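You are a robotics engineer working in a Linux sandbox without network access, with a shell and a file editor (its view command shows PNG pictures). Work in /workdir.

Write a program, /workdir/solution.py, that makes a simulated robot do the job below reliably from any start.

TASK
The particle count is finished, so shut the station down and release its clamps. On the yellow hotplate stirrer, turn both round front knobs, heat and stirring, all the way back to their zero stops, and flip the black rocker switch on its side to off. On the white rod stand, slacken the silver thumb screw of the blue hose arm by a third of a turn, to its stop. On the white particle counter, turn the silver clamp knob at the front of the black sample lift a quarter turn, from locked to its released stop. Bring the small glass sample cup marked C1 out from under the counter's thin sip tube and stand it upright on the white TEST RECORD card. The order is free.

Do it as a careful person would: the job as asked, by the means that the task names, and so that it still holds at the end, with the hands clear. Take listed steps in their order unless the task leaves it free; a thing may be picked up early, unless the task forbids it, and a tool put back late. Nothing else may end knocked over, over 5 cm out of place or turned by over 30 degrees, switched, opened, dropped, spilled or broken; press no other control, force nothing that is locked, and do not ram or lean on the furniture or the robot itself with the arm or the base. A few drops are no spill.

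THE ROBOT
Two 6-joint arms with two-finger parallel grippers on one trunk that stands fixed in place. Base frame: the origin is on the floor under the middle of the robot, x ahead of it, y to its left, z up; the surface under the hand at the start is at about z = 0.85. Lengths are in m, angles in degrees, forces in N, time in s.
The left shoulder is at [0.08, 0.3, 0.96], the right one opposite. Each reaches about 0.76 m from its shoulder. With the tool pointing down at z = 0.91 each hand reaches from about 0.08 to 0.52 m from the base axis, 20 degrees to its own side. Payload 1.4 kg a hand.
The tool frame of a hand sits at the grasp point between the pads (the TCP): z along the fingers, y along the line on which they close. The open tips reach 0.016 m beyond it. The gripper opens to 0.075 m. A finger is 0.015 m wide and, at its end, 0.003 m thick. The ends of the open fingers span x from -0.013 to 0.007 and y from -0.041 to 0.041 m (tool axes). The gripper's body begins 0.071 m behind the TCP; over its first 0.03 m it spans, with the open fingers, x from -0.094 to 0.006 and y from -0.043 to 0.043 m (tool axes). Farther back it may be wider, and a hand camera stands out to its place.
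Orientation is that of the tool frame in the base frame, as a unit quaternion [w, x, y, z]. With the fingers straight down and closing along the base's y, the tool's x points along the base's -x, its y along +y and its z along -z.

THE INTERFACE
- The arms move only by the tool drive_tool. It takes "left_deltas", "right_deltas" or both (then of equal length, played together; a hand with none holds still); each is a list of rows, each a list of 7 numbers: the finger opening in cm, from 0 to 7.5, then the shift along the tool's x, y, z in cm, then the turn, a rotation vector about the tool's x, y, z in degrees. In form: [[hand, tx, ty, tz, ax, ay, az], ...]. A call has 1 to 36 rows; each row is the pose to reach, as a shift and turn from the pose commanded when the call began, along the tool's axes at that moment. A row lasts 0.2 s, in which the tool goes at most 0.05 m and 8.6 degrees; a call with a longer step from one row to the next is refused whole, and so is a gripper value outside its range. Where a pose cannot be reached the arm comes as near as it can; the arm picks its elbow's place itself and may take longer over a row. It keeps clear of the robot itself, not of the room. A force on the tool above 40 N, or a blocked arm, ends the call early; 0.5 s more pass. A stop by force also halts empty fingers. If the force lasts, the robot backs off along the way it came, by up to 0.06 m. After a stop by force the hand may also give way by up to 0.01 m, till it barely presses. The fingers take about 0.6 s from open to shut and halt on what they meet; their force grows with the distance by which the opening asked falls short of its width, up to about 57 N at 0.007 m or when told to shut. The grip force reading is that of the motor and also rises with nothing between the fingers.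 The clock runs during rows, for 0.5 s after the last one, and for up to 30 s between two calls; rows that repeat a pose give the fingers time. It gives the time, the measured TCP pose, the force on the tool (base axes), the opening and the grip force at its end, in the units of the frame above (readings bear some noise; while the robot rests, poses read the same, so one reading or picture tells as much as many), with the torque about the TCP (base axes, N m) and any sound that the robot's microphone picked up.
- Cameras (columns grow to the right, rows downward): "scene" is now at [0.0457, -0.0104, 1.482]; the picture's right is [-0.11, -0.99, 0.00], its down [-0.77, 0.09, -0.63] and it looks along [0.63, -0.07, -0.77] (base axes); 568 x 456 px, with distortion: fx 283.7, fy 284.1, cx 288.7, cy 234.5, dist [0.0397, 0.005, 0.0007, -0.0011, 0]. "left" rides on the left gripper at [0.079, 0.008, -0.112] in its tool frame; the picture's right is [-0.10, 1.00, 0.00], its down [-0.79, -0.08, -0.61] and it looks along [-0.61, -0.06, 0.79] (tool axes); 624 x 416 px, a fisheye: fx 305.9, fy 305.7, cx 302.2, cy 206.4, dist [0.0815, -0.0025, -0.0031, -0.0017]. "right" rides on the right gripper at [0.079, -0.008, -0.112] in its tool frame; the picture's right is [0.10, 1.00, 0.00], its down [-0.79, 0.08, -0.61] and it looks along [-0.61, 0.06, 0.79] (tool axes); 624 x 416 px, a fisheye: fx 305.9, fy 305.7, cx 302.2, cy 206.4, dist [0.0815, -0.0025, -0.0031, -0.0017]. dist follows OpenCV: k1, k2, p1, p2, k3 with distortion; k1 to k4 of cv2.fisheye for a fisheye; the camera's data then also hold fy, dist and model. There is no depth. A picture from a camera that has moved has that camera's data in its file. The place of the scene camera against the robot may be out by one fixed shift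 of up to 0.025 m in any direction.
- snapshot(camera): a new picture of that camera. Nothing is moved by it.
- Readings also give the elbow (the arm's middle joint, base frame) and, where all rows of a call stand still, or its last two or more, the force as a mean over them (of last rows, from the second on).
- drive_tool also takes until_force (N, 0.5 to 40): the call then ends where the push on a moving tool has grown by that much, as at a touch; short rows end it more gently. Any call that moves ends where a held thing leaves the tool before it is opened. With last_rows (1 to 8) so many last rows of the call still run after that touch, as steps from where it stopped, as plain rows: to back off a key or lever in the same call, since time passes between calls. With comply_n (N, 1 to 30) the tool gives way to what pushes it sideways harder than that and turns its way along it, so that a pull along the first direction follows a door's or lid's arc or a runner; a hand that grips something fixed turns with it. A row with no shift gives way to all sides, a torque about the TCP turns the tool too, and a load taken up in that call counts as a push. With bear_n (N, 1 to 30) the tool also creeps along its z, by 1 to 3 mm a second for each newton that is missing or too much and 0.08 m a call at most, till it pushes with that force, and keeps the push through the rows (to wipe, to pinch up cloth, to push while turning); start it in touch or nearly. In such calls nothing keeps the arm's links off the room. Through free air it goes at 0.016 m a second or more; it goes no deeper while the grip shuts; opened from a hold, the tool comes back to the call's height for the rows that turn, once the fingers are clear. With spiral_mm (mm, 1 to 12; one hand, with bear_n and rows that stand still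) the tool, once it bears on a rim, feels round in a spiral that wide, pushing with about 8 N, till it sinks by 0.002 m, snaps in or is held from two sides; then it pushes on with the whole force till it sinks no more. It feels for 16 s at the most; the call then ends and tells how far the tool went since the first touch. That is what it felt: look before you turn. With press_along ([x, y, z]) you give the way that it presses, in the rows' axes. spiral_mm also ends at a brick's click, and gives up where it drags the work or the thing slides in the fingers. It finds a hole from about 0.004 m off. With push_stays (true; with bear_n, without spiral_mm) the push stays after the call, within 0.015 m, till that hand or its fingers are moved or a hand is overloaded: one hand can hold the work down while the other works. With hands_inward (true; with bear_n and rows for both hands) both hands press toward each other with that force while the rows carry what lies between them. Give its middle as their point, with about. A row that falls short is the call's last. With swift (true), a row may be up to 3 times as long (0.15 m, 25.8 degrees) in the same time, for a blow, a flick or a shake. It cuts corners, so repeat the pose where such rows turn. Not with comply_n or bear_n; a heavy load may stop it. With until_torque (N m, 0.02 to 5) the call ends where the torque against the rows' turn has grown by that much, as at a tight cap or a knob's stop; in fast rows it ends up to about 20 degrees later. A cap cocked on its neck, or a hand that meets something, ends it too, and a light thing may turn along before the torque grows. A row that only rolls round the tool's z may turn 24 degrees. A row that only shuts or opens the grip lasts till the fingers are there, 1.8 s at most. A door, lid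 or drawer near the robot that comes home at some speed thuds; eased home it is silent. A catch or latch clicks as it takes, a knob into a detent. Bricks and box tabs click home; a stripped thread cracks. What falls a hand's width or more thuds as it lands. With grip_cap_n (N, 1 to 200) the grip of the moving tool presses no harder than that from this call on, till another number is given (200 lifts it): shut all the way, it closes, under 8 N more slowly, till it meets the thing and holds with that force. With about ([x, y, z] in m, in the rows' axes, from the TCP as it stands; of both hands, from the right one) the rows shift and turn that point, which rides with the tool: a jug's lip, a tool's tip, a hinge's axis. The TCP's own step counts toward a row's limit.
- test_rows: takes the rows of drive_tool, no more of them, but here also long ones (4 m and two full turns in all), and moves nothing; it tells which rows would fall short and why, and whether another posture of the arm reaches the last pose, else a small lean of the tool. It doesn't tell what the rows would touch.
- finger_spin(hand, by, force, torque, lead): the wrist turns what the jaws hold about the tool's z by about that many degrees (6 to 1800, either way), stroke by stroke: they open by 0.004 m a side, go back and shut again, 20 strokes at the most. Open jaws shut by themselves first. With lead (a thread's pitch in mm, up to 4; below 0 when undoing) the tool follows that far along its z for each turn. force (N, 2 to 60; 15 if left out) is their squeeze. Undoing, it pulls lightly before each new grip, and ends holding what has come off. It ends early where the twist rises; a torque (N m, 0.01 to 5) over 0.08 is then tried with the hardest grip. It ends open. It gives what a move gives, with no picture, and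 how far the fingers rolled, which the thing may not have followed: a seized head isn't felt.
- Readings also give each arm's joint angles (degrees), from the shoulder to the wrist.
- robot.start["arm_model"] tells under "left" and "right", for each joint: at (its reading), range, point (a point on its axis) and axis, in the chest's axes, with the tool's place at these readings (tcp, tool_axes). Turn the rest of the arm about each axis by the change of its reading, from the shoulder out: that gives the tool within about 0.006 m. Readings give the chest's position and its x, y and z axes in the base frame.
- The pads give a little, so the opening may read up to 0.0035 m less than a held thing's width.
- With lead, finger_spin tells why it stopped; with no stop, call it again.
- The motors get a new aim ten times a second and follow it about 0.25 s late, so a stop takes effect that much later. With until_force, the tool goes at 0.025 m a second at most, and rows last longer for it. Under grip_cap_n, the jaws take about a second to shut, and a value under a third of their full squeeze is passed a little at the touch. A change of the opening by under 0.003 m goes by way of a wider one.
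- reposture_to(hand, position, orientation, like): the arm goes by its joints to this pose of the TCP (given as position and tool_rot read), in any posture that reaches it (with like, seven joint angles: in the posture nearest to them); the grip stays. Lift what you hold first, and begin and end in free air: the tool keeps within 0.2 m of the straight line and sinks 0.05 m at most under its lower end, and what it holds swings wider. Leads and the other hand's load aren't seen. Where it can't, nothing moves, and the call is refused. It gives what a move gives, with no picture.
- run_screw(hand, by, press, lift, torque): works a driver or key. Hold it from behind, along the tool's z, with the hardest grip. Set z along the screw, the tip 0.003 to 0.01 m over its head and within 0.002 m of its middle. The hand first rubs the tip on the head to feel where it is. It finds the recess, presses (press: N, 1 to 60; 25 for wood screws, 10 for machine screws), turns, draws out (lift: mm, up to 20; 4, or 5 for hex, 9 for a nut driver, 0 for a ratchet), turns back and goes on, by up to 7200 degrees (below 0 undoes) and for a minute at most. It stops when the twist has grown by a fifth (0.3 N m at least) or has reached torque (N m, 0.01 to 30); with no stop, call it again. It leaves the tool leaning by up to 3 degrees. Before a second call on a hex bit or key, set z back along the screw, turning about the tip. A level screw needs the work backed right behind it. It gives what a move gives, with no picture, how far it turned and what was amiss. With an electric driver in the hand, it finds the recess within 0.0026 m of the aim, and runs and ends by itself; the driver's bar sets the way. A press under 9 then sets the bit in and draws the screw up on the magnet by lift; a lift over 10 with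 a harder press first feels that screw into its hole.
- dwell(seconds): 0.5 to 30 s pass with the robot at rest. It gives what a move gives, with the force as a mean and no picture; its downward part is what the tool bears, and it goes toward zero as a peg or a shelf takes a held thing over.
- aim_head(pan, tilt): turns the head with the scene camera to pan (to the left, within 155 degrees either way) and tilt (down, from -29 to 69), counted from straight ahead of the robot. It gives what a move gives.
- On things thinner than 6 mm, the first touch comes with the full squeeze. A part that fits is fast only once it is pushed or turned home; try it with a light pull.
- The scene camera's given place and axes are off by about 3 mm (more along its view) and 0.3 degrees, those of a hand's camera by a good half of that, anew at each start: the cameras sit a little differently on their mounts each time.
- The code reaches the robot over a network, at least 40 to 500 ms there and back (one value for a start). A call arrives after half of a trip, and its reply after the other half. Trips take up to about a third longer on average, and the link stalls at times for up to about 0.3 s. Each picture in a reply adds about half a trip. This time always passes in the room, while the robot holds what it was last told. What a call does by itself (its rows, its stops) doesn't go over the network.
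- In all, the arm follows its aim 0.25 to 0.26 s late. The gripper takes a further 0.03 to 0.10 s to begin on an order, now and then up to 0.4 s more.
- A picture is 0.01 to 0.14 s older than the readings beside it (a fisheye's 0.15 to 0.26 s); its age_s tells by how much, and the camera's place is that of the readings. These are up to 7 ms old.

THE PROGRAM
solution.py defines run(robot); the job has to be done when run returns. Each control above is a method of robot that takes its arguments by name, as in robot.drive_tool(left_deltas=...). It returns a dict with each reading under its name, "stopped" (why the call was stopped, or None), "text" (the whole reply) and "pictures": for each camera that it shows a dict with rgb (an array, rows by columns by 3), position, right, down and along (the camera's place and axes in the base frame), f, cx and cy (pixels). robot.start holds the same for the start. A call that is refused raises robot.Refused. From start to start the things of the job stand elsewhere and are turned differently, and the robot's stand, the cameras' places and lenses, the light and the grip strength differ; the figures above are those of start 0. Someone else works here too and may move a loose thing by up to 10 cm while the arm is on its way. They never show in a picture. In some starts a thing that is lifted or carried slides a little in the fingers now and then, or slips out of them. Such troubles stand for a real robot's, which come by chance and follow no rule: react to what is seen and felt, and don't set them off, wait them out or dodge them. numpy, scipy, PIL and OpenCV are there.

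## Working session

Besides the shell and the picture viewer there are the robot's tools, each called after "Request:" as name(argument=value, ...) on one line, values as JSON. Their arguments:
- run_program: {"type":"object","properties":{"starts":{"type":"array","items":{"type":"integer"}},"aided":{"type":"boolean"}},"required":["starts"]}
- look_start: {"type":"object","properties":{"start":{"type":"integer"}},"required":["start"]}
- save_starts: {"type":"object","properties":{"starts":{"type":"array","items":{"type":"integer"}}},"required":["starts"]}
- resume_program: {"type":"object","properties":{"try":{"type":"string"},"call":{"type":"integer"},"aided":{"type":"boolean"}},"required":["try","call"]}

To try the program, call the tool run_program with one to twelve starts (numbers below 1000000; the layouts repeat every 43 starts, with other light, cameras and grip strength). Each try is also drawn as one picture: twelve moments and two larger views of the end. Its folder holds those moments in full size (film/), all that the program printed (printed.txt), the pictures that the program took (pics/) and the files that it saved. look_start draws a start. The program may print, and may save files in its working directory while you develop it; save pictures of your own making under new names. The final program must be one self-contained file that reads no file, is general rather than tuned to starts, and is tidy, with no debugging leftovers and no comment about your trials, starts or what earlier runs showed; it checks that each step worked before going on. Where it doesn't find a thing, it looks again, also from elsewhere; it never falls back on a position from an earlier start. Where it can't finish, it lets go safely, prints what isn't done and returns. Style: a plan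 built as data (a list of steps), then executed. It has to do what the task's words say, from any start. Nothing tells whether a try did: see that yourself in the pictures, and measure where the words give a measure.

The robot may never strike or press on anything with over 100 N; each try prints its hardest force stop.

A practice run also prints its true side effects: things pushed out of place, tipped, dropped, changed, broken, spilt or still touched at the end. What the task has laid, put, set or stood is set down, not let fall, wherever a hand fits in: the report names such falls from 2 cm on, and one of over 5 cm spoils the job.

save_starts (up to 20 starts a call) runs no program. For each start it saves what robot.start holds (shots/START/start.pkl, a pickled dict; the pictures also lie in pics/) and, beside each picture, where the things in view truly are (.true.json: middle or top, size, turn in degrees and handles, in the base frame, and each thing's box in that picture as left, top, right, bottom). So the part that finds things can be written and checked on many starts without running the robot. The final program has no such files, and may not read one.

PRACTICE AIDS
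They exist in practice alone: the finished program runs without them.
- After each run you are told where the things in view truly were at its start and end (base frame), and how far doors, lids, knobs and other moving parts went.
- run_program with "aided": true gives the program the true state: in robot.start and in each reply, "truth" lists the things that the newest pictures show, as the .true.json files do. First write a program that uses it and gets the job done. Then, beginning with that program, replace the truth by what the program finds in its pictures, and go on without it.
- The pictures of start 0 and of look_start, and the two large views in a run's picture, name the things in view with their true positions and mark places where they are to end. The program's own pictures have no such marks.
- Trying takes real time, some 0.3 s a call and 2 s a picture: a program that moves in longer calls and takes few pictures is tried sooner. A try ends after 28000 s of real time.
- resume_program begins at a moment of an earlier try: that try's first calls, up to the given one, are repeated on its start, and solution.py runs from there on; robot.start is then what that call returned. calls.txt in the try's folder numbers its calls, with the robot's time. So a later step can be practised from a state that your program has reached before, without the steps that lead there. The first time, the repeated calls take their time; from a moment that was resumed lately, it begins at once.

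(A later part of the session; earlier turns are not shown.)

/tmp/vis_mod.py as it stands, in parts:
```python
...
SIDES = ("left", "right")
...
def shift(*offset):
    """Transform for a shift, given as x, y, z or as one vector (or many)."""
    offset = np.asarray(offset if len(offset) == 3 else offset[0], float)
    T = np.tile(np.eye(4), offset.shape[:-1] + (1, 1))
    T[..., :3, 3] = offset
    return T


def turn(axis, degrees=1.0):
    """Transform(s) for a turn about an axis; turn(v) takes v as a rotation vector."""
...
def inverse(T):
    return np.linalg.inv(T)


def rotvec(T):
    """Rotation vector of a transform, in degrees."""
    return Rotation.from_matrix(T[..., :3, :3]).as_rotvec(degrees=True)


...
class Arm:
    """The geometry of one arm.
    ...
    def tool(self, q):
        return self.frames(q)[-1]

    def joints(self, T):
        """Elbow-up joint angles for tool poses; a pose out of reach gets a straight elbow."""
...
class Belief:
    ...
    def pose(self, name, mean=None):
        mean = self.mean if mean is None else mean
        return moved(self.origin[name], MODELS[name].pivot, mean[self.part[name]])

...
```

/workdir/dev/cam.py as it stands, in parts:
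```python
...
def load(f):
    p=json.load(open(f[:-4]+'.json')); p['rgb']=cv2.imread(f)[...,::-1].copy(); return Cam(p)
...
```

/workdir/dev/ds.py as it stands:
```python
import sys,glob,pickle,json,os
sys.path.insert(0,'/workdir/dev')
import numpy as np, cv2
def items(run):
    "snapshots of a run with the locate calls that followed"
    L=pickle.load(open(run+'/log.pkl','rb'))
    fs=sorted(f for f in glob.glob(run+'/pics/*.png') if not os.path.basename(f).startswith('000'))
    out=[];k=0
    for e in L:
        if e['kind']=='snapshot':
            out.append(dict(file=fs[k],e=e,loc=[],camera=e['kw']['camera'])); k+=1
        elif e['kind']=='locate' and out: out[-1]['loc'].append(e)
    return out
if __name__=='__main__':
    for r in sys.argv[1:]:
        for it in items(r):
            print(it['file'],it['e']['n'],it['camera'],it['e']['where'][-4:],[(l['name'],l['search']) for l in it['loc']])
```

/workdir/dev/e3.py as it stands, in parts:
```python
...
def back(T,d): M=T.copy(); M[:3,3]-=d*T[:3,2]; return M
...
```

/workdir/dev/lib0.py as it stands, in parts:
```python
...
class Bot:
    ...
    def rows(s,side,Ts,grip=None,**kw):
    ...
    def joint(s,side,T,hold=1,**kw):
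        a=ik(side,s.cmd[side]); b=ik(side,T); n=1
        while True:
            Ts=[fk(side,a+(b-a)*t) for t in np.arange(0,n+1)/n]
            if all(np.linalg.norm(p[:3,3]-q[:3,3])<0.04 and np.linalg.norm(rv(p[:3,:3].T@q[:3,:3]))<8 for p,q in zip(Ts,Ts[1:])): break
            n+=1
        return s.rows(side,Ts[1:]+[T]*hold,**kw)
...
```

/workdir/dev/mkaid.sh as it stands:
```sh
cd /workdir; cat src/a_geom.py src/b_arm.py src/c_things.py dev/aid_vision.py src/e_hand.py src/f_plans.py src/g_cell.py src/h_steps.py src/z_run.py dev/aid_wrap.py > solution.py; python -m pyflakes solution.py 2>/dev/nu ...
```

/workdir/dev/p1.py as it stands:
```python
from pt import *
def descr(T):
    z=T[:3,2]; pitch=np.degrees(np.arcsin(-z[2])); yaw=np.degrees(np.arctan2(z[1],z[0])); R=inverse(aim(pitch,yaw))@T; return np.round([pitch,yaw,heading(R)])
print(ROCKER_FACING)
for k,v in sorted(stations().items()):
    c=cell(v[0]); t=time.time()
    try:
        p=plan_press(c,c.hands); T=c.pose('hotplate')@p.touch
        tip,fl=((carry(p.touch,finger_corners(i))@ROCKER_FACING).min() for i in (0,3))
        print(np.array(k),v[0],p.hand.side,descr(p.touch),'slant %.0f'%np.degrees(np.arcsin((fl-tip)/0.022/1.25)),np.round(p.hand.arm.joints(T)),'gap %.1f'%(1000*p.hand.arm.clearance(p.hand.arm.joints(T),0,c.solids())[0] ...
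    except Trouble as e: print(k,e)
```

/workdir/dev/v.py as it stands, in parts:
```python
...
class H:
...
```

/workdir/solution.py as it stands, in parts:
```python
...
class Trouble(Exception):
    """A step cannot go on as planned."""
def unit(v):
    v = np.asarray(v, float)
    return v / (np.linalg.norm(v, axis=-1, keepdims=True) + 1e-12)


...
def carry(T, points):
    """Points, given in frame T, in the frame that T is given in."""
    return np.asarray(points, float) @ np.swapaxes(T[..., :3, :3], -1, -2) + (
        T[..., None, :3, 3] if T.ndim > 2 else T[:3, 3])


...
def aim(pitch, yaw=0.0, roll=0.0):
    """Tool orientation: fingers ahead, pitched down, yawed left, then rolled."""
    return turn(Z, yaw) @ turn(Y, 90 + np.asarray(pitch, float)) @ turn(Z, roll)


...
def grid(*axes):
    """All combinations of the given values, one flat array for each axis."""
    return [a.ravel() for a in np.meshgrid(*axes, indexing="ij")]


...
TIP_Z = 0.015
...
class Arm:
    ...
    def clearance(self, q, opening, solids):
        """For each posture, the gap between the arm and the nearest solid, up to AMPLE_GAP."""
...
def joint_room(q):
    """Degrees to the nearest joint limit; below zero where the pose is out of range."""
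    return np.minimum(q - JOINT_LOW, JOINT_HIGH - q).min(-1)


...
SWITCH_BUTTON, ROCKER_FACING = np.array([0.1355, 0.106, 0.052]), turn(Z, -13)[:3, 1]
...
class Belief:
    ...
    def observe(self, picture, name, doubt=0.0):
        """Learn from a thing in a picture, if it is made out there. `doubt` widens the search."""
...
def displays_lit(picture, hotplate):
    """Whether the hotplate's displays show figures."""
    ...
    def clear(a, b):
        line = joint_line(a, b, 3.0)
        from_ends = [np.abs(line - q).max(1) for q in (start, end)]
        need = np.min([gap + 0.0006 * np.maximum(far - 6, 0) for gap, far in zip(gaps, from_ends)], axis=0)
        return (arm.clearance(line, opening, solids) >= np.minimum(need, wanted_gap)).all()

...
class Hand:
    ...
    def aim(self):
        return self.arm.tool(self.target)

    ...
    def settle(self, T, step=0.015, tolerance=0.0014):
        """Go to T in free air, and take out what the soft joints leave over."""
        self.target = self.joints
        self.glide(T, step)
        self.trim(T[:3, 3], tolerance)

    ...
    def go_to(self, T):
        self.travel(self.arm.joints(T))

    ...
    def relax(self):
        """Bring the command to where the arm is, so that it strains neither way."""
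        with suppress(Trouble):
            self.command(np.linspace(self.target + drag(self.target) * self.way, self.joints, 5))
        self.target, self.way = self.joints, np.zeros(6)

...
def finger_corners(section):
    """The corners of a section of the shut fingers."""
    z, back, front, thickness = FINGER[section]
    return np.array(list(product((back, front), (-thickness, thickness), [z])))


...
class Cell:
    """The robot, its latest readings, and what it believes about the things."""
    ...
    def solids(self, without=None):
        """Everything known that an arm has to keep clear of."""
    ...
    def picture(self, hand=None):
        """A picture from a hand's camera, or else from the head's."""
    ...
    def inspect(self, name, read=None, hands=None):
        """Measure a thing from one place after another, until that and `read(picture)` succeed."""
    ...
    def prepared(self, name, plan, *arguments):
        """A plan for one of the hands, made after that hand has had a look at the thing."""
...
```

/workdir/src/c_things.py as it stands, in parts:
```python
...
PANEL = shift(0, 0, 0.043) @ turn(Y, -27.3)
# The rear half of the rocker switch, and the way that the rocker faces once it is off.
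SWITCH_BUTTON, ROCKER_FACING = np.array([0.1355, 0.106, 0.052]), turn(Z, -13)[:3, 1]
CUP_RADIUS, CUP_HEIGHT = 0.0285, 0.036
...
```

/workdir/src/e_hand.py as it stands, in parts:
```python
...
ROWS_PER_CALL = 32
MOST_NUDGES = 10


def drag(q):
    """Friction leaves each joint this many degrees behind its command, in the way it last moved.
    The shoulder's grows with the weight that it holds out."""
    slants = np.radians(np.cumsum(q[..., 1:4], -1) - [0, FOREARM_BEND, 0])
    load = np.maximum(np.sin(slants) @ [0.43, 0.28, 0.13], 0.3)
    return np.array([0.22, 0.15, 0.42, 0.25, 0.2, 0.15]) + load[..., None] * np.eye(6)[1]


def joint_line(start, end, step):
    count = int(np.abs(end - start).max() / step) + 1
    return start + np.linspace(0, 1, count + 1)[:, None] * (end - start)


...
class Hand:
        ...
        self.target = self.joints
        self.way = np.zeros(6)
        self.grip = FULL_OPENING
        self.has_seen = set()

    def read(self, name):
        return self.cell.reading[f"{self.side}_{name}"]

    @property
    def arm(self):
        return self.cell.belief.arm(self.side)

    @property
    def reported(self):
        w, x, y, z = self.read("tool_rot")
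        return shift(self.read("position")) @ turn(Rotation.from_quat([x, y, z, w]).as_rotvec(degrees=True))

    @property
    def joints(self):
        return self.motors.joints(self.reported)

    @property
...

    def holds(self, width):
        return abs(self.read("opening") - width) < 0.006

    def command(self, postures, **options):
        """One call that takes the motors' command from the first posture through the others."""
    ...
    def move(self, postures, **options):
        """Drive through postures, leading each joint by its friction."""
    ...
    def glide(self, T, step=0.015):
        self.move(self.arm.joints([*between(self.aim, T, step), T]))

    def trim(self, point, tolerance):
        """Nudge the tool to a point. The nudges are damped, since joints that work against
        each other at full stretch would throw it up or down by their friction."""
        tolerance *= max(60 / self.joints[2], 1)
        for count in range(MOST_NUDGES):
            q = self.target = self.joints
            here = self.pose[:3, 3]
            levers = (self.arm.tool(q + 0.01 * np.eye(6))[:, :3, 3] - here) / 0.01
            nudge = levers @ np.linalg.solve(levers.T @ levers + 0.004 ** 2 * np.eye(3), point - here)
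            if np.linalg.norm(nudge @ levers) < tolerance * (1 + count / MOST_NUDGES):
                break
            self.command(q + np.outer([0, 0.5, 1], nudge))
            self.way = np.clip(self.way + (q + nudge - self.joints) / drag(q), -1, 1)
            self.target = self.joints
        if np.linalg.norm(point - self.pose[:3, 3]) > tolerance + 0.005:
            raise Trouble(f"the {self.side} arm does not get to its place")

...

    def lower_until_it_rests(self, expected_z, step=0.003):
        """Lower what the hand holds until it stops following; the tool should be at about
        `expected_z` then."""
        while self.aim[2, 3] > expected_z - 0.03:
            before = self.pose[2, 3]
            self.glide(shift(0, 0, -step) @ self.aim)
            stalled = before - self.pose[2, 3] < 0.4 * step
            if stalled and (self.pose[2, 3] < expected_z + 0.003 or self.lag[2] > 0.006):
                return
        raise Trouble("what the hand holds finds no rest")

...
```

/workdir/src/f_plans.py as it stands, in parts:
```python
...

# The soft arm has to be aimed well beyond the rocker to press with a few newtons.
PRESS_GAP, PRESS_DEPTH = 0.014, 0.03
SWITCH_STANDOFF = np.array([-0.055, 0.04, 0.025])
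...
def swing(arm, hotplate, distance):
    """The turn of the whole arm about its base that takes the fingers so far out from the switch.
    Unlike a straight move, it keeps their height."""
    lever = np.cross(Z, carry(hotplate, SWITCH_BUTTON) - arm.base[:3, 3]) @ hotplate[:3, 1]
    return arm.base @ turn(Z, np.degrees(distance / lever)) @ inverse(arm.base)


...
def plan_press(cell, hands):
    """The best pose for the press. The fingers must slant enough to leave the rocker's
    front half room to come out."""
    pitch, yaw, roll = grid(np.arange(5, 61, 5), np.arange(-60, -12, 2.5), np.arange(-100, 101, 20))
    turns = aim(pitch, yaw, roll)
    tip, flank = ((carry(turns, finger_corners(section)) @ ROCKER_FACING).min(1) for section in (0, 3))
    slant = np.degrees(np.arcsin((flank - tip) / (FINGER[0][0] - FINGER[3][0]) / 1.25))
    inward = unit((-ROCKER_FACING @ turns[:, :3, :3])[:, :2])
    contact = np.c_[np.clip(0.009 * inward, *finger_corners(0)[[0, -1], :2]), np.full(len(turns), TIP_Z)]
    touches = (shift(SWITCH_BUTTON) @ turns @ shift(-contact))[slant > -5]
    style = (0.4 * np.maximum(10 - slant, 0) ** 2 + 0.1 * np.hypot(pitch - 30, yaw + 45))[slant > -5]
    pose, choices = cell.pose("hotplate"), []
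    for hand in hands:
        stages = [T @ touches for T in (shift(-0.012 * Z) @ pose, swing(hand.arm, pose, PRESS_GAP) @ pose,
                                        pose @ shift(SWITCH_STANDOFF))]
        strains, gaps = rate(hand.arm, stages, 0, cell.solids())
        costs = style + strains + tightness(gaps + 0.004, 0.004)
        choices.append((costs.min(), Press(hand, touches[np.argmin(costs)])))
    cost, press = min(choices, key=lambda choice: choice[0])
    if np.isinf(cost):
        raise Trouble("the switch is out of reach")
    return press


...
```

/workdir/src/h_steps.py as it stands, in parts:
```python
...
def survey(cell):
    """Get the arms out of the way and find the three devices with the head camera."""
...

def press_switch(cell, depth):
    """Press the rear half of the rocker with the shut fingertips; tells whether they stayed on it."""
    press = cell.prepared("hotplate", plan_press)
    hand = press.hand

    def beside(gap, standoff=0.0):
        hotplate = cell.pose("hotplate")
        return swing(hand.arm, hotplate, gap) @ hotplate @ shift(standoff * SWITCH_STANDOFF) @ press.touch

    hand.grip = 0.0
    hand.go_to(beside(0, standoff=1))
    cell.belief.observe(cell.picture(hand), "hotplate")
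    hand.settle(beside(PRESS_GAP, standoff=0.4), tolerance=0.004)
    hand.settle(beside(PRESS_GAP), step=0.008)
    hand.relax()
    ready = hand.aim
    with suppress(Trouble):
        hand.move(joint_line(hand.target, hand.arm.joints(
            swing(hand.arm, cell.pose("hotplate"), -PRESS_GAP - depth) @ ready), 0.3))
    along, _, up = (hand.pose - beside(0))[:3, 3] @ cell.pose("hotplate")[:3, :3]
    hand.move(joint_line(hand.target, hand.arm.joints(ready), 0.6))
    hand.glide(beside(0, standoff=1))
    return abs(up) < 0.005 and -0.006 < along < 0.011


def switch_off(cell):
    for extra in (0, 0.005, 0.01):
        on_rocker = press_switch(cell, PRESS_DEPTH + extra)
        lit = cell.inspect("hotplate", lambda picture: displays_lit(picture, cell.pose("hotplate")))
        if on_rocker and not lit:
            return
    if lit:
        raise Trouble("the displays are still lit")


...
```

```bash
cd /workdir && cat > dev/kp.py <<'EOF'
from v import *
for run in ['runs/022_start179','runs/022_start173','runs/022_start206','runs/022_start199','runs/022_start174']:
  L=[e for e in pickle.load(open(run+'/log.pkl','rb')) if e['kind']=='drive_tool']
  for side in SIDES:
    A=Arm(side); cmd=None; D=[];Tq=[]
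    for e in L:
        o=e['out']; h=H(o,side); rows=e['kw'].get(side+'_deltas')
        if cmd is None:
            p=json.load(open(glob.glob(run+'/pics/000_'+side+'.json')[0]))
            cmd=shift(0.395,0.3 if side=='left' else -0.3,0.89)@turn(Y,180)
        if rows is None: continue
        r=np.array(rows[-1]); cmd=cmd@shift(r[1:4]/100)@turn(r[4:])
        q=A.joints(h.pose); T=A.tool(q+0.01*np.eye(6))
        J=np.c_[(T[:,:3,3]-h.pose[:3,3]),np.radians(rotvec(T@inverse(h.pose)))]/np.radians(0.01)
        d=q-A.joints(cmd); t=J@np.r_[o[side+'_wrist_force'],o[side+'_ft_torque']]
        if np.abs(t[3:5]).max()>0.25: print(run[-3:],e['n'],e['where'][-22:].ljust(22),np.round(d,1),np.round(t,2))
EOF
python dev/kp.py | head -50
```

```text
179 3 >overviews>park>travel [-0.1  0.3  0.9 -1.1  0.7  0.3] [ 0.04 -0.32 -0.72 -0.26 -0.04  0.05]
179 7 b>inspect>go_to>travel [ 0.  -0.2  1.1 -1.3  0.4  0.6] [ 0.42  0.51  1.33  1.03 -0.16  0.1 ]
179 10 ial>reach>go_to>travel [-0.3 -0.3  0.9 -1.2 -0.1  0. ] [ 0.33  0.86  2.13  1.6  -0.01 -0.24]
179 13 ial>reach>settle>glide [-0.2 -0.3  0.2 -0.5 -0.  -0.1] [-0.16  0.14  0.64  0.56  0.02 -0.13]
179 16 ial>reach>settle>glide [-0.3 -0.3  1.  -0.8  0.1  0.3] [ 0.48  0.89  1.83  1.34 -0.08 -0.17]
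179 17 ial>reach>settle>glide [-0.3 -0.5  1.  -0.8 -0.1  0.3] [ 0.21  0.32  1.13  0.93 -0.13 -0.08]
179 18 knob>turn_dial>squeeze [-0.3 -0.1  0.5 -0.6  0.4  0.3] [ 0.3  -0.03  0.65  0.63 -0.08 -0.09]
179 19 zero_knob>turn_dial    [-0.4  1.   0.3 -0.9 -0.7  1.9] [ 0.19 -0.43 -1.73 -1.31 -0.14 -0.03]
179 22 _knob>turn_dial>let_go [ 0.3  1.   1.4 -1.4  0.7  0.9] [ 0.3   0.48 -0.57 -0.8  -0.1  -0.09]
179 23 b>inspect>go_to>travel [-0.1 -0.7  1.5 -1.3  0.4 -0. ] [ 0.45  0.68  1.86  1.44 -0.12  0.13]
179 26 b>inspect>go_to>travel [-0.3 -0.3  0.6 -1.  -0.1 -0.1] [-0.76 -1.14 -2.13 -1.46  0.18 -0.21]
179 29 ial>reach>go_to>travel [ 0.  -1.2  2.3 -2.2 -0.   0.2] [ 0.25 -0.12  0.19  0.26 -0.1  -0.09]
179 32 ial>reach>settle>glide [-0.5 -0.9  1.1 -1.3 -0.5 -0.1] [-0.98 -1.23 -1.14 -0.52  0.03  0.06]
179 35 ial>reach>settle>glide [-0.4 -0.4  1.2 -0.6 -0.5 -0.1] [ 0.49  0.94  1.79  1.4  -0.09 -0.23]
179 36 dial>reach>settle>trim [-0.4  0.2  0.8 -1.  -0.3  0.2] [-0.99 -0.68 -1.02 -0.71  0.17  0.06]
179 38 dial>reach>settle>trim [-0.4  0.8  1.1 -1.5 -0.2  0.2] [-0.24 -0.25 -0.59 -0.51  0.05  0.05]
179 39 dial>reach>settle>trim [-0.3  1.   1.2 -1.3 -0.   0.3] [-0.34  1.35  1.05  0.37  0.28 -0.13]
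179 40 dial>reach>settle>trim [-0.4  1.4  0.6 -0.7 -0.   0.2] [-0.39  0.27 -1.24 -1.47  0.27  0.21]
179 42 dial>reach>settle>trim [-0.2 -0.7  1.3 -1.6 -0.1  0.3] [-0.41 -0.77 -0.82 -0.45 -0.01  0.07]
179 43 dial>reach>settle>trim [-0.2 -0.6  1.5 -1.7 -0.2  0.3] [ 0.96  1.14  2.15  1.59 -0.24 -0.34]
179 44 dial>reach>settle>trim [-0.2 -0.3  1.  -1.3 -0.2  0.2] [ 0.51  0.28  1.38  1.28 -0.25 -0.2 ]
179 45 knob>turn_dial>squeeze [-0.2 -0.1  0.7 -0.8 -0.   0.2] [ 0.31  0.17  0.6   0.54 -0.07 -0.1 ]
179 46 zero_knob>turn_dial    [-0.4  1.3 -0.3 -0.5 -0.5  2.5] [-0.49 -1.02 -2.06 -1.59  0.    0.12]
179 47 turn_dial>let_go>relax [-0.3  0.2  1.1 -1.4 -0.2  0.5] [ 0.31  0.09  2.37  2.3  -0.02  0.38]
179 48 _knob>turn_dial>let_go [-0.2  0.2  1.  -1.3 -0.   0.5] [ 0.16  0.55  1.4   1.17 -0.07  0.2 ]
179 50 b>inspect>go_to>travel [-0.   0.6  1.  -1.2  0.5  0.1] [-0.29 -0.69 -1.77 -1.35  0.08 -0.14]
179 53 ss_switch>go_to>travel [-0.5  0.1 -0.8 -0.2 -0.2  0.2] [-1.48 -0.49  1.31  0.8   0.98  0.11]
179 56 ss_switch>settle>glide [-0.1  0.1 -0.1 -0.3  0.6  0.5] [-0.98  0.18  1.26  0.69  0.73  0.17]
179 57 ss_switch>settle>glide [-0.1  0.3 -0.6 -0.1  0.9  0.8] [-0.86 -0.29  0.93  0.62  0.82  0.14]
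179 58 off>press_switch>relax [-0.3  1.3 -1.2 -0.2  0.3  0.4] [ 0.2  -0.29 -0.86 -0.49 -0.33 -0.09]
179 59 witch_off>press_switch [ 1.3  1.1 -0.4 -1.4 -2.5  0. ] [ 2.3  -0.07 -0.47 -0.29 -0.55 -0.02]
179 60 witch_off>press_switch [-0.5  1.3 -1.  -0.4 -0.2  0.2] [ 0.76 -0.02 -0.87 -0.54 -0.63 -0.1 ]
179 61 off>press_switch>glide [-0.5  2.  -0.9 -0.8 -0.2 -0.2] [ 0.44  0.81 -0.35 -0.32 -0.62 -0.06]
179 62 f>inspect>go_to>travel [ 0.   0.7  1.4 -1.4  0.5  0. ] [ 0.22  0.02 -1.25 -1.21 -0.01 -0.04]
179 65 ss_switch>go_to>travel [-0.3  0.1 -0.8 -0.3 -0.1  0.2] [ 0.45 -1.51 -1.13 -0.37  0.12 -0.12]
179 68 ss_switch>settle>glide [-0.2  0.1  0.2 -1.1  0.6  0.4] [-1.15 -0.71  0.65  0.49  0.87  0.08]
179 69 ss_switch>settle>glide [-0.1  0.3 -0.4 -0.7  0.7  0.4] [-0.87 -0.07  1.05  0.65  0.76  0.19]
179 70 off>press_switch>relax [-0.2  1.1 -0.7 -0.2  0.4  0.2] [-0.92  0.61  1.55  0.86  0.63  0.21]
179 71 witch_off>press_switch [ 1.6  1.  -1.2 -1.1 -2.6  0.4] [ 2.87 -0.52 -0.8  -0.42 -0.67 -0.05]
179 73 off>press_switch>glide [-0.6  1.6 -0.2 -0.8 -0.6 -0.3] [ 0.89  0.57 -0.77 -0.49 -0.78 -0.13]
179 74 f>inspect>go_to>travel [ 0.1  0.8  1.6 -1.4  0.8  0.1] [ 0.23  0.94  0.8   0.25  0.05 -0.02]
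179 77 nspect>use>park>travel [-1.   0.3  0.9 -1.8 -0.2 -0.5] [-0.25 -0.46 -1.23 -0.68  0.19 -0.07]
179 2 survey>glide           [ 0.1  0.8  1.6 -2.2 -0.5 -0.3] [-0.2   0.11 -0.59 -0.73  0.08 -0.04]
179 4 >overviews>park>travel [-0.5  0.1  1.4 -1.4 -1.6 -0.7] [ 0.34 -0.47 -0.99 -0.4  -0.28  0.06]
179 78 d>inspect>go_to>travel [ 0.  -1.1  2.4 -1.4 -0.3  0.2] [ 0.46  0.91  1.8   1.14 -0.03  0.04]
179 81 ial>reach>go_to>travel [-0.1 -0.5  0.4 -0.7 -1.  -0.1] [ 0.23 -1.08 -0.97 -0.43 -0.09  0.03]
179 84 ial>reach>settle>glide [ 0.1 -0.8  1.9 -2.1 -0.4  0. ] [-0.32 -0.89  0.45  0.08  0.31 -0.07]
179 88 ial>reach>settle>glide [ 0.3 -0.5  1.5 -2.2  0.2  0.3] [-0.53  0.04  1.81  0.73  0.39 -0.15]
179 90 lacken_screw>turn_dial [-0.  -0.5  0.7 -0.9 -0.2  2.5] [ 0.22 -1.93 -1.3  -0.6   0.05  0.15]
179 91 r_until_it_rests>glide [-0.1 -0.5  0.3 -0.3 -0.4  2.6] [ 0.2  -0.85 -0.73 -0.27 -0.13  0.23]Traceback (most recent call last):
  File "/workdir/dev/kp.py", line 16, in <module>
    if np.abs(t[3:5]).max()>0.25: print(run[-3:],e['n'],e['where'][-22:].ljust(22),np.round(d,1),np.round(t,2))
                                  ~~~~~^^^^^^^^^^^^^^^^^^^^^^^^^^^^^^^^^^^^^^^^^^^^^^^^^^^^^^^^^^^^^^^^^^^^^^^^
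BrokenPipeError: [Errno 32] Broken pipe
```

```bash
cd /workdir && python - <<'EOF'
p='src/e_hand.py'; s=open(p).read()
s=s.replace('''MOST_NUDGES = 10
''','''MOST_NUDGES = 10
# Degrees by which the joints give way to one N m.
SOFTNESS = np.array([0.7, 0.7, 0.7, 5.7, 5.7, 5.7])
''')
s=s.replace('''    def holds(self, width):''','''    @property
    def levers(self):
        """How far the tool goes for one degree of each joint."""
        return (self.arm.tool(self.joints + 0.01 * np.eye(6)) - self.pose)[:, :3, 3] / 0.01

    def holds(self, width):''')
s=s.replace('''            here = self.pose[:3, 3]
            levers = (self.arm.tool(q + 0.01 * np.eye(6))[:, :3, 3] - here) / 0.01
            nudge = levers @ np.linalg.solve(levers.T @ levers + 0.004 ** 2 * np.eye(3), point - here)
''','''            levers, miss = self.levers, point - self.pose[:3, 3]
            nudge = levers @ np.linalg.solve(levers.T @ levers + 0.004 ** 2 * np.eye(3), miss)
''')
s=s.replace('''    def lower_until_it_rests(''','''    def push(self, force):
        """Push for a moment on what the tool touches (force in base axes); returns its pose meanwhile."""
        ramp = np.outer(np.linspace(0, 1, 9), SOFTNESS * np.degrees(self.levers @ force))
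        ramp += self.target + drag(self.target) * self.way
        self.command(ramp)
        pose = self.pose
        self.command(ramp[::-2])
        return pose

    def lower_until_it_rests(''')
open(p,'w').write(s)
p='src/f_plans.py'; s=open(p).read()
s=s.replace("# The soft arm has to be aimed well beyond the rocker to press with a few newtons.\nPRESS_GAP, PRESS_DEPTH = 0.014, 0.03","PRESS_GAP, PRESS_FORCE = 0.014, 4.5")
open(p,'w').write(s)
p='src/h_steps.py'; s=open(p).read()
a=s.index("    ready = hand.aim\n"); b=s.index("        lit = cell.inspect")
s=s[:a]+'''    hotplate, ready = cell.pose("hotplate"), hand.target
    try:
        hand.move(joint_line(ready, hand.arm.joints(swing(hand.arm, hotplate, -PRESS_GAP) @ hand.aim), 0.3))
        along, depth, up = (hand.push(-force * hotplate[:3, 1]) - beside(0))[:3, 3] @ hotplate[:3, :3]
    finally:
        hand.move(joint_line(hand.target, ready, 0.6))
        hand.glide(beside(0, standoff=1))
    LAST[:] = along, depth, up
    return abs(up) < 0.005 and abs(along) < 0.006


def switch_off(cell):
    for extra in (0, 1, 2):
        on_rocker = press_switch(cell, PRESS_FORCE + extra)
'''+s[b:]
s=s.replace("def press_switch(cell, depth):","LAST = []\ndef press_switch(cell, force):")
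open(p,'w').write(s)
EOF
cat > dev/x5.py <<'EOF'

def run(robot):
    global SWITCH_BUTTON
    cell = Cell(robot); survey(cell); cell.inspect('hotplate')
    T = {}
    c0 = cell.call
    def call(*a, **k):
        c0(*a, **k)
        for t in cell.reading.get('truth') or []:
            if 'switch' in t['name'] and (not T['h'] or abs(T['h'][-1] - t['now']) > 0.2): T['h'].append(t['now'])
    T['h'] = []; cell.call = call
    for x, f, c3 in VARIANTS:
        SOFTNESS[3] = c3
        for xx in (x, 0.120):
            SWITCH_BUTTON = np.array([xx, 0.106, 0.052]); T['h'] = []
            try: ok = press_switch(cell, f)
            except Trouble as t: ok = t
            cell.inspect('hotplate')
            if xx == x: print('x %.4f F %.1f c3 %.1f' % (x, f, c3), ok, np.round(1000 * np.array(LAST), 1), T['h'])
    print(' ' * 2500)
VARIANTS = [(0.1355, 4.5, 5.7), (0.1355, 4.5, 1.4), (0.134, 4.5, 5.7), (0.134, 4.5, 1.4), (0.1325, 4.5, 5.7), (0.137, 4.5, 5.7), (0.1385, 4.5, 5.7)]
EOF
cat src/*.py dev/x5.py > solution.py; python -m pyflakes solution.py
```

```text
python3.13: No module named pyflakes
```

Request:
resume_program(try="022_start173", call=1, aided=true)

```text
start 173: the program ran to its end; ended at 437 s after 211 calls; force stops 0; side effects: none; picture: runs/023_start173/film.png
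truly, at the start (base frame, m): heat knob middle [0.558, -0.499, 0.901], turned to 120.0 degrees (shut 0.0, open 270.0); stirring knob middle [0.501, -0.561, 0.901], turned to 135.0 degrees (shut 0.0, open 270.0); stirrer power switch middle [0.697, -0.54, 0.902], turned to 13.0 degrees (shut -13.0, open 13.0); arm thumb screw middle [0.493, -0.717, 1.152], turned to 0.0 degrees (shut 0.0, open 120.0); lift clamp knob middle [0.141, -0.91, 0.902], turned to 0.0 degrees (shut 0.0, open 90.0); sample cup middle [0.209, -0.864, 0.892], turned -146.0 degrees; test record card middle [0.216, -0.66, 0.851], turned -62.0 degrees; sample lift middle [0.199, -0.909, 0.884], slid to -0.0 (shut 0.0, open 0.035); tube stand middle [0.535, -0.815, 1.21], turned -135.0 degrees; control key middle [0.015, -0.993, 0.873], slid to -0.0 (shut 0.0, open 0.003); shift key middle [0.024, -1.012, 0.874], slid to -0.0 (shut 0.0, open 0.003); caps lock key middle [0.042, -1.02, 0.876], slid to -0.0 (shut 0.0, open 0.003); tab key middle [0.059, -1.03, 0.878], slid to -0.0 (shut 0.0, open 0.003); tote lid middle [0.332, -0.863, 0.539], turned -135.0 degrees
truly, at the end (base frame, m): heat knob middle [0.558, -0.499, 0.901], turned to 120.0 degrees (shut 0.0, open 270.0); stirring knob middle [0.501, -0.561, 0.901], turned to 135.0 degrees (shut 0.0, open 270.0); stirrer power switch middle [0.698, -0.541, 0.902], turned to -10.2 degrees (shut -13.0, open 13.0); arm thumb screw middle [0.493, -0.717, 1.152], turned to 0.0 degrees (shut 0.0, open 120.0); lift clamp knob middle [0.141, -0.91, 0.902], turned to 0.0 degrees (shut 0.0, open 90.0); sample cup middle [0.209, -0.864, 0.892], turned -146.0 degrees; test record card middle [0.216, -0.66, 0.851], turned -62.0 degrees; big beaker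 middle [0.666, -0.643, 1.03], turned -83.0 degrees; hotplate stirrer middle [0.64, -0.631, 0.9], turned -132.0 degrees; blue hose arm middle [0.538, -0.715, 1.165], turned to 0.0 degrees (shut 0.0, open 110.0); boss sleeve middle [0.498, -0.75, 1.155], slid to -0.0 (shut -0.25, open 0.3); tube stand middle [0.535, -0.815, 1.21], turned -135.0 degrees; carboy cap middle [0.583, -0.428, 0.657], turned -135.0 degrees; carboy cap middle [0.75, -0.622, 0.657], turned -51.0 degrees
truly, parts that move: heat knob turns from 0 (shut) to 270 (open) degrees: 120 at the start, 120 to 120 on the way, 120 at the end; stirring knob turns from 0 (shut) to 270 (open) degrees: 135 at the start, 135 to 135 on the way, 135 at the end; stirrer power switch turns from -13 (shut) to 13 (open) degrees: 13 at the start, -10.6 to 13 on the way, -10.2 at the end; arm thumb screw turns from 0 (shut) to 120 (open) degrees: 0 at the start, 0 to 0 on the way, 0 at the end; lift clamp knob turns from 0 (shut) to 90 (open) degrees: 0 at the start, 0 to 0 on the way, 0 at the end; sample lift slides from 0 (shut) to 35 (open) mm: -0 at the start, -0 to -0 on the way, -0 at the end; control key slides from 0 (shut) to 3 (open) mm: -0 at the start, -0 to -0 on the way, -0 at the end; shift key slides from 0 (shut) to 3 (open) mm: -0 at the start, -0 to -0 on the way, -0 at the end
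```

Request:
resume_program(try="022_start199", call=1, aided=true)

```text
start 199: the program ran to its end; ended at 468 s after 213 calls; force stops 0; side effects: none; picture: runs/024_start199/film.png
truly, at the start (base frame, m): heat knob middle [0.598, 0.091, 0.901], turned to 120.0 degrees (shut 0.0, open 270.0); stirring knob middle [0.601, 0.007, 0.901], turned to 135.0 degrees (shut 0.0, open 270.0); stirrer power switch middle [0.725, 0.161, 0.902], turned to 13.0 degrees (shut -13.0, open 13.0); arm thumb screw middle [0.705, -0.108, 1.152], turned to 0.0 degrees (shut 0.0, open 120.0); lift clamp knob middle [0.593, -0.494, 0.902], turned to 0.0 degrees (shut 0.0, open 90.0); sample cup middle [0.619, -0.371, 0.892], turned 133.0 degrees; test record card middle [0.49, -0.183, 0.851], turned 32.0 degrees; sample lift middle [0.634, -0.452, 0.884], slid to -0.0 (shut 0.0, open 0.035); control key middle [0.563, -0.642, 0.873], slid to -0.0 (shut 0.0, open 0.003); shift key middle [0.583, -0.649, 0.874], slid to -0.0 (shut 0.0, open 0.003); caps lock key middle [0.601, -0.641, 0.876], slid to -0.0 (shut 0.0, open 0.003); function key middle [0.566, -0.663, 0.873], slid to -0.0 (shut 0.0, open 0.003); tab key middle [0.62, -0.637, 0.878], slid to -0.0 (shut 0.0, open 0.003); grave key middle [0.638, -0.63, 0.88], slid to -0.0 (shut 0.0, open 0.003); escape key middle [0.655, -0.627, 0.882], slid to -0.0 (shut 0.0, open 0.003); system key middle [0.568, -0.682, 0.873], slid to -0.0 (shut 0.0, open 0.003)
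truly, at the end (base frame, m): heat knob middle [0.598, 0.091, 0.901], turned to 120.0 degrees (shut 0.0, open 270.0); stirring knob middle [0.601, 0.007, 0.901], turned to 135.0 degrees (shut 0.0, open 270.0); arm thumb screw middle [0.705, -0.108, 1.152], turned to 0.0 degrees (shut 0.0, open 120.0); lift clamp knob middle [0.593, -0.494, 0.902], turned to 0.0 degrees (shut 0.0, open 90.0); sample cup middle [0.619, -0.371, 0.892], turned 133.0 degrees; test record card middle [0.49, -0.183, 0.851], turned 32.0 degrees; big beaker middle [0.776, 0.066, 1.03], turned -38.0 degrees; hotplate stirrer middle [0.749, 0.056, 0.9], turned -87.0 degrees; blue hose arm middle [0.736, -0.075, 1.165], turned to 0.0 degrees (shut 0.0, open 110.0); boss sleeve middle [0.732, -0.128, 1.155], slid to -0.0 (shut -0.25, open 0.3); tube stand middle [0.805, -0.148, 1.21], turned -90.0 degrees; sample lift middle [0.634, -0.452, 0.884], slid to -0.0 (shut 0.0, open 0.035); control key middle [0.563, -0.642, 0.873], slid to -0.0 (shut 0.0, open 0.003)
truly, parts that move: heat knob turns from 0 (shut) to 270 (open) degrees: 120 at the start, 120 to 120 on the way, 120 at the end; stirring knob turns from 0 (shut) to 270 (open) degrees: 135 at the start, 135 to 135 on the way, 135 at the end; stirrer power switch turns from -13 (shut) to 13 (open) degrees: 13 at the start, -13 to 13 on the way, 13 at the end; arm thumb screw turns from 0 (shut) to 120 (open) degrees: 0 at the start, 0 to 0 on the way, 0 at the end; lift clamp knob turns from 0 (shut) to 90 (open) degrees: 0 at the start, 0 to 0 on the way, 0 at the end; sample lift slides from 0 (shut) to 35 (open) mm: -0 at the start, -0 to -0 on the way, -0 at the end; control key slides from 0 (shut) to 3 (open) mm: -0 at the start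, -0 to -0 on the way, -0 at the end; shift key slides from 0 (shut) to 3 (open) mm: -0 at the start, -0 to -0 on the way, -0 at the end
```

```bash
cd /workdir && head -8 runs/023_*/printed.txt runs/024_*/printed.txt | cut -c1-150
```

```text
==> runs/023_start173/printed.txt <==
x 0.1355 F 4.5 c3 5.7 True [-0.6 -0.3  0.5] [13.0]
x 0.1355 F 4.5 c3 1.4 True [0.1 2.5 3. ] [13.0, 12.6]
x 0.1340 F 4.5 c3 5.7 True [-0.1  1.7 -0.3] [12.6, 12.3]
x 0.1340 F 4.5 c3 1.4 True [1.7 2.3 3.1] [12.3, 11.8]
x 0.1325 F 4.5 c3 5.7 True [-0.8  0.9 -1.3] [10.8, 13.0]
x 0.1370 F 4.5 c3 5.7 True [-0.1  1.8  4.7] [12.9, 12.5, 3.2, 2.8]
x 0.1385 F 4.5 c3 5.7 True [ 0.6  1.6 -2. ] [2.7, 0.8, -10.6, -10.2]
                                                                                                                                                      

==> runs/024_start199/printed.txt <==
x 0.1355 F 4.5 c3 5.7 True [ 2.2 -2.2 -0.2] [13.0, 12.6, -4.8, -8.6]
x 0.1355 F 4.5 c3 1.4 True [ 2.8 -3.3  3.2] [13.0, 11.7, -6.0, -6.5]
x 0.1340 F 4.5 c3 5.7 True [ 1.2 -1.4  0.7] [-4.6, -5.1, -13.0]
x 0.1340 F 4.5 c3 1.4 True [ 1.8 -1.9  0.2] [-12.9]
x 0.1325 F 4.5 c3 5.7 True [ 1.1 -0.4  0.5] [-10.8, -11.3, -13.0]
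x 0.1370 F 4.5 c3 5.7 True [ 1.4 -3.7  0.4] [13.0, 12.5, 4.4, 4.0]
x 0.1385 F 4.5 c3 5.7 True [ 0.2 -3.4 -4.3] [13.0, 12.6, 1.5, 1.2]
                                                                                                                                                      
```

```bash
cd /workdir && cp dev/keep_solution.py solution.py && sed -n '/^LAST/,/^# ------.* the cup/p' src/h_steps.py && cat > dev/p4.py <<'EOF'
from pt import *
c=cell(1); hand=c.hands[1]; pose=c.pose('hotplate')
pitch,yaw,roll=grid(np.arange(0,61,2.5),np.arange(-60,-12,1.25),np.arange(-180,181,10))
turns=aim(pitch,yaw,roll)
tip,flank=((carry(turns,finger_corners(s))@ROCKER_FACING).min(1) for s in (0,3))
slant=np.degrees(np.arcsin((flank-tip)/0.022/1.25))
inward=unit((-ROCKER_FACING@turns[:,:3,:3])[:,:2])
contact=np.c_[np.clip(0.009*inward,*finger_corners(0)[[0,-1],:2]),np.full(len(turns),TIP_Z)]
T=pose@shift(SWITCH_BUTTON+[0.004,0,0])@turns@shift(-contact)
q=hand.arm.joints(T); ok=np.flatnonzero((joint_room(q)>0)&(slant>-5))
gap=hand.arm.clearance(q[ok],0,c.solids()); ok=ok[gap>0.003]; gap=gap[gap>0.003]
for s in range(-4,12,2):
    k=np.flatnonzero(slant[ok]>s)
    if len(k):
        for i in k[np.argsort(-q[ok][k,2])[:2]]: j=ok[i]; print(s,pitch[j],yaw[j],roll[j],'slant %.1f'%slant[j],np.round(q[j]),'gap %.1f'%(1000*gap[i]))
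EOF
python dev/p4.py
```

```text
LAST = []
def press_switch(cell, force):
    """Press the rear half of the rocker with the shut fingertips; tells whether they stayed on it."""
    press = cell.prepared("hotplate", plan_press)
    hand = press.hand

    def beside(gap, standoff=0.0):
        hotplate = cell.pose("hotplate")
        return swing(hand.arm, hotplate, gap) @ hotplate @ shift(standoff * SWITCH_STANDOFF) @ press.touch

    hand.grip = 0.0
    hand.go_to(beside(0, standoff=1))
    cell.belief.observe(cell.picture(hand), "hotplate")
    hand.settle(beside(PRESS_GAP, standoff=0.4), tolerance=0.004)
    hand.settle(beside(PRESS_GAP), step=0.008)
    hand.relax()
    hotplate, ready = cell.pose("hotplate"), hand.target
    try:
        hand.move(joint_line(ready, hand.arm.joints(swing(hand.arm, hotplate, -PRESS_GAP) @ hand.aim), 0.3))
        along, depth, up = (hand.push(-force * hotplate[:3, 1]) - beside(0))[:3, 3] @ hotplate[:3, :3]
    finally:
        hand.move(joint_line(hand.target, ready, 0.6))
        hand.glide(beside(0, standoff=1))
    LAST[:] = along, depth, up
    return abs(up) < 0.005 and abs(along) < 0.006


def switch_off(cell):
    for extra in (0, 1, 2):
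        on_rocker = press_switch(cell, PRESS_FORCE + extra)
        lit = cell.inspect("hotplate", lambda picture: displays_lit(picture, cell.pose("hotplate")))
        if on_rocker and not lit:
            return
    if lit:
        raise Trouble("the displays are still lit")


# ---------------------------------------------------------------- the cup
-4 10.0 -12.5 -100 slant -3.7 [ -7.  76.  45. -17.  47. -89.] gap 4.1
-4 12.5 -12.5 -100 slant -3.7 [ -7.  76.  44. -11.  46. -87.] gap 4.1
-2 7.5 -15.0 -100 slant -1.7 [ -7.  81.  39. -18.  50. -91.] gap 4.1
-2 10.0 -15.0 -100 slant -1.7 [ -7.  80.  38. -12.  49. -88.] gap 4.1
0 7.5 -17.5 -100 slant 0.4 [ -6.  85.  30. -13.  53. -90.] gap 4.2
0 10.0 -17.5 -100 slant 0.4 [ -7.  85.  28.  -6.  52. -87.] gap 4.2
```

```bash
cd /workdir && python - <<'EOF'
p='src/c_things.py'; s=open(p).read()
s=s.replace('''# The rear half of the rocker switch, and the way that the rocker faces once it is off.
SWITCH_BUTTON, ROCKER_FACING = np.array([0.1355, 0.106, 0.052]), turn(Z, -13)[:3, 1]''','''# The rear end of the rocker switch, and the way that the rocker faces once it is off.
SWITCH_BUTTON, ROCKER_FACING = np.array([0.1385, 0.106, 0.052]), turn(Z, -13)[:3, 1]''')
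open(p,'w').write(s)
p='src/f_plans.py'; s=open(p).read()
s=s.replace("PRESS_GAP, PRESS_FORCE = 0.014, 4.5","PRESS_GAP = 0.014")
s=s.replace("style = (0.4 * np.maximum(10 - slant, 0) ** 2 + 0.1 * np.hypot(pitch - 30, yaw + 45))[slant > -5]",
"style = (np.where(slant < 9, 0.4, 0.03) * (slant - 9) ** 2 + 0.05 * np.abs(pitch - 25))[slant > -5]")
open(p,'w').write(s)
p='src/h_steps.py'; s=open(p).read()
a=s.index("LAST = []"); b=s.index("# ---------------------------------------------------------------- the cup")
s=s[:a]+'''# Only a short stretch of the rocker tips it right over, so it is tapped at these places
# along its rear half, from front to back.
TAPS = (-0.007, -0.004, -0.001, 0.002)
TAP_FORCE = 5.0
LAST = []


def tap(hand, hotplate):
    """Swing in to the rocker, push on it and swing out; tells whether the height was right."""
    hand.relax()
    ready = hand.target
    try:
        hand.move(joint_line(ready, hand.arm.joints(swing(hand.arm, hotplate, -PRESS_GAP) @ hand.aim), 0.3))
        return hand.push(-TAP_FORCE * hotplate[:3, 1])
    finally:
        hand.move(joint_line(hand.target, ready, 0.6))


def switch_off(cell):
    """Press the rear half of the rocker with the shut fingertips, and see that the displays go dark."""
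    press = cell.prepared("hotplate", plan_press)
    hand, hotplate = press.hand, cell.pose("hotplate")

    def beside(offset, gap=0.0):
        return swing(hand.arm, hotplate, gap) @ hotplate @ shift(offset) @ press.touch

    hand.grip = 0.0
    hand.go_to(beside(SWITCH_STANDOFF))
    cell.belief.observe(cell.picture(hand), "hotplate")
    hotplate, misses = cell.pose("hotplate"), []
    try:
        hand.settle(beside(0.4 * SWITCH_STANDOFF, PRESS_GAP), tolerance=0.004)
        for along in TAPS:
            hand.settle(beside(along * X, PRESS_GAP), step=0.008)
            pose = tap(hand, hotplate)
            misses.append(abs((pose - beside(along * X))[2, 3]))
            LAST.append((np.round(1000 * (pose - beside(0 * X))[:3, 3] @ hotplate[:3, :3], 1).tolist(), NOW()))
    finally:
        hand.glide(beside(SWITCH_STANDOFF))
    if cell.inspect("hotplate", lambda picture: displays_lit(picture, cell.pose("hotplate"))):
        raise Trouble("the displays are still lit")


'''+s[b:]
open(p,'w').write(s)
EOF
cat > dev/x5.py <<'EOF'

SW = {}
def NOW(): return SW.get('now')
def run(robot):
    global TAPS, TAP_FORCE
    cell = Cell(robot); survey(cell); cell.inspect('hotplate')
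    c0 = cell.call
    def call(*a, **k):
        c0(*a, **k)
        for t in cell.reading.get('truth') or []:
            if 'switch' in t['name']: SW['now'] = t['now']
    cell.call = call
    taps = TAPS
    for f, c3 in VARIANTS:
        SOFTNESS[3] = c3; TAP_FORCE = f
        for TAPS in (taps, (-0.016, -0.021)):
            LAST.clear(); before = NOW()
            try: ok = switch_off(cell)
            except Trouble as t: ok = t
            if TAPS is taps: print('F %.1f c3 %.1f' % (f, c3), before, ok, *LAST, NOW())
    print(' ' * 2500)
VARIANTS = [(5, 5.7), (5, 3), (7, 5.7), (7, 3)]
EOF
cat src/*.py dev/x5.py > solution.py; python dev/p1.py
```

```text
[0.225 0.974 0.   ]
[ 0.503 -0.727] 1 right [  15.  -15. -100.] slant -2 [ -7.  79.  34.   0.  48. -83.] gap 4.2 0.0s
[ 0.62  -0.208] 2 left [ 25. -35. -40.] slant 9 [-16.  42.  89. -15.  15. -33.] gap 3.9 0.3s
[ 0.62  -0.008] 11 left [ 25. -35. -40.] slant 9 [  8.  39.  92. -10.  36. -20.] gap 3.9 0.2s
[0.62  0.092] 4 left [ 25. -35. -40.] slant 9 [ 20.  45.  81.   2.  46. -11.] gap 3.9 0.1s
[ 0.67  -0.358] 8 left [  25.  -30. -100.] slant 10 [ -28.   65.   56.   -5.   -1. -100.] gap 4.1 0.1s
[ 0.67  -0.058] 7 left [ 25. -35. -40.] slant 9 [  2.  49.  76.  -5.  31. -24.] gap 3.9 0.2s
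[ 0.67  -0.008] 0 left [ 25. -35. -40.] slant 9 [  8.  50.  73.  -1.  36. -20.] gap 3.9 0.1s
[0.67  0.142] 24 left [  25.  -30. -100.] slant 10 [ 25.  61.  59.   7.  46. -71.] gap 4.1 0.1s
[0.67  0.242] 29 left [  15.  -25. -100.] slant 6 [ 34.  72.  47.  -3.  53. -79.] gap 4.2 0.0s
[ 0.72  -0.108] 27 left [  25.  -30. -100.] slant 10 [ -2.  60.  64.  -7.  23. -89.] gap 4.1 0.1s
[ 0.72  -0.058] 3 left [  25.  -30. -100.] slant 10 [  3.  60.  63.  -5.  28. -86.] gap 4.1 0.1s
[ 0.72  -0.008] 9 left [  25.  -30. -100.] slant 10 [  9.  62.  60.  -2.  32. -83.] gap 4.1 0.1s
[0.72  0.042] 13 left [  25.  -30. -100.] slant 10 [ 14.  65.  53.   4.  36. -80.] gap 4.1 0.1s
[0.72  0.092] 19 left [  20.  -28. -100.] slant 8 [ 18.  67.  54.  -4.  40. -82.] gap 4.3 0.1s
[ 0.77  -0.158] 34 left [  15.  -28. -100.] slant 8 [ -7.  76.  43. -13.  17. -95.] gap 4.2 0.0s
[ 0.77  -0.058] 14 left [  15.  -28. -100.] slant 8 [  3.  74.  45. -13.  27. -92.] gap 4.2 0.0s
[ 0.77  -0.008] 10 left [  15.  -25. -100.] slant 6 [  7.  74.  46. -13.  29. -92.] gap 4.2 0.1s
[0.77  0.042] 5 left [  15.  -25. -100.] slant 6 [ 12.  78.  38.  -8.  33. -90.] gap 4.2 0.0s
```

Request:
resume_program(try="022_start173", call=1, aided=true)

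```text
start 173: the program ran to its end; ended at 432 s after 242 calls; force stops 0; side effects: none; picture: runs/025_start173/film.png
truly, at the start (base frame, m): heat knob middle [0.558, -0.499, 0.901], turned to 120.0 degrees (shut 0.0, open 270.0); stirring knob middle [0.501, -0.561, 0.901], turned to 135.0 degrees (shut 0.0, open 270.0); stirrer power switch middle [0.697, -0.54, 0.902], turned to 13.0 degrees (shut -13.0, open 13.0); arm thumb screw middle [0.493, -0.717, 1.152], turned to 0.0 degrees (shut 0.0, open 120.0); lift clamp knob middle [0.141, -0.91, 0.902], turned to 0.0 degrees (shut 0.0, open 90.0); sample cup middle [0.209, -0.864, 0.892], turned -146.0 degrees; test record card middle [0.216, -0.66, 0.851], turned -62.0 degrees; sample lift middle [0.199, -0.909, 0.884], slid to -0.0 (shut 0.0, open 0.035); tube stand middle [0.535, -0.815, 1.21], turned -135.0 degrees; control key middle [0.015, -0.993, 0.873], slid to -0.0 (shut 0.0, open 0.003); shift key middle [0.024, -1.012, 0.874], slid to -0.0 (shut 0.0, open 0.003); caps lock key middle [0.042, -1.02, 0.876], slid to -0.0 (shut 0.0, open 0.003); tab key middle [0.059, -1.03, 0.878], slid to -0.0 (shut 0.0, open 0.003); tote lid middle [0.332, -0.863, 0.539], turned -135.0 degrees
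truly, at the end (base frame, m): heat knob middle [0.558, -0.5, 0.901], turned to 120.0 degrees (shut 0.0, open 270.0); stirring knob middle [0.501, -0.561, 0.901], turned to 135.0 degrees (shut 0.0, open 270.0); stirrer power switch middle [0.698, -0.541, 0.902], turned to -10.2 degrees (shut -13.0, open 13.0); arm thumb screw middle [0.493, -0.717, 1.152], turned to 0.0 degrees (shut 0.0, open 120.0); lift clamp knob middle [0.141, -0.91, 0.902], turned to 0.0 degrees (shut 0.0, open 90.0); sample cup middle [0.209, -0.864, 0.892], turned -146.0 degrees; test record card middle [0.216, -0.66, 0.851], turned -62.0 degrees; big beaker middle [0.666, -0.644, 1.03], turned -83.0 degrees; hotplate stirrer middle [0.64, -0.632, 0.9], turned -133.0 degrees; blue hose arm middle [0.538, -0.715, 1.165], turned to 0.0 degrees (shut 0.0, open 110.0); boss sleeve middle [0.498, -0.75, 1.155], slid to -0.0 (shut -0.25, open 0.3); tube stand middle [0.535, -0.815, 1.21], turned -135.0 degrees; carboy cap middle [0.583, -0.428, 0.657], turned -135.0 degrees; carboy cap middle [0.75, -0.622, 0.657], turned -51.0 degrees
truly, parts that move: heat knob turns from 0 (shut) to 270 (open) degrees: 120 at the start, 120 to 120 on the way, 120 at the end; stirring knob turns from 0 (shut) to 270 (open) degrees: 135 at the start, 135 to 135 on the way, 135 at the end; stirrer power switch turns from -13 (shut) to 13 (open) degrees: 13 at the start, -10.9 to 13 on the way, -10.2 at the end; arm thumb screw turns from 0 (shut) to 120 (open) degrees: 0 at the start, 0 to 0 on the way, 0 at the end; lift clamp knob turns from 0 (shut) to 90 (open) degrees: 0 at the start, 0 to 0 on the way, 0 at the end; sample lift slides from 0 (shut) to 35 (open) mm: -0 at the start, -0 to -0 on the way,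 -0 at the end; control key slides from 0 (shut) to 3 (open) mm: -0 at the start, -0 to -0 on the way, -0 at the end; shift key slides from 0 (shut) to 3 (open) mm: -0 at the start, -0 to -0 on the way, -0 at the end
```

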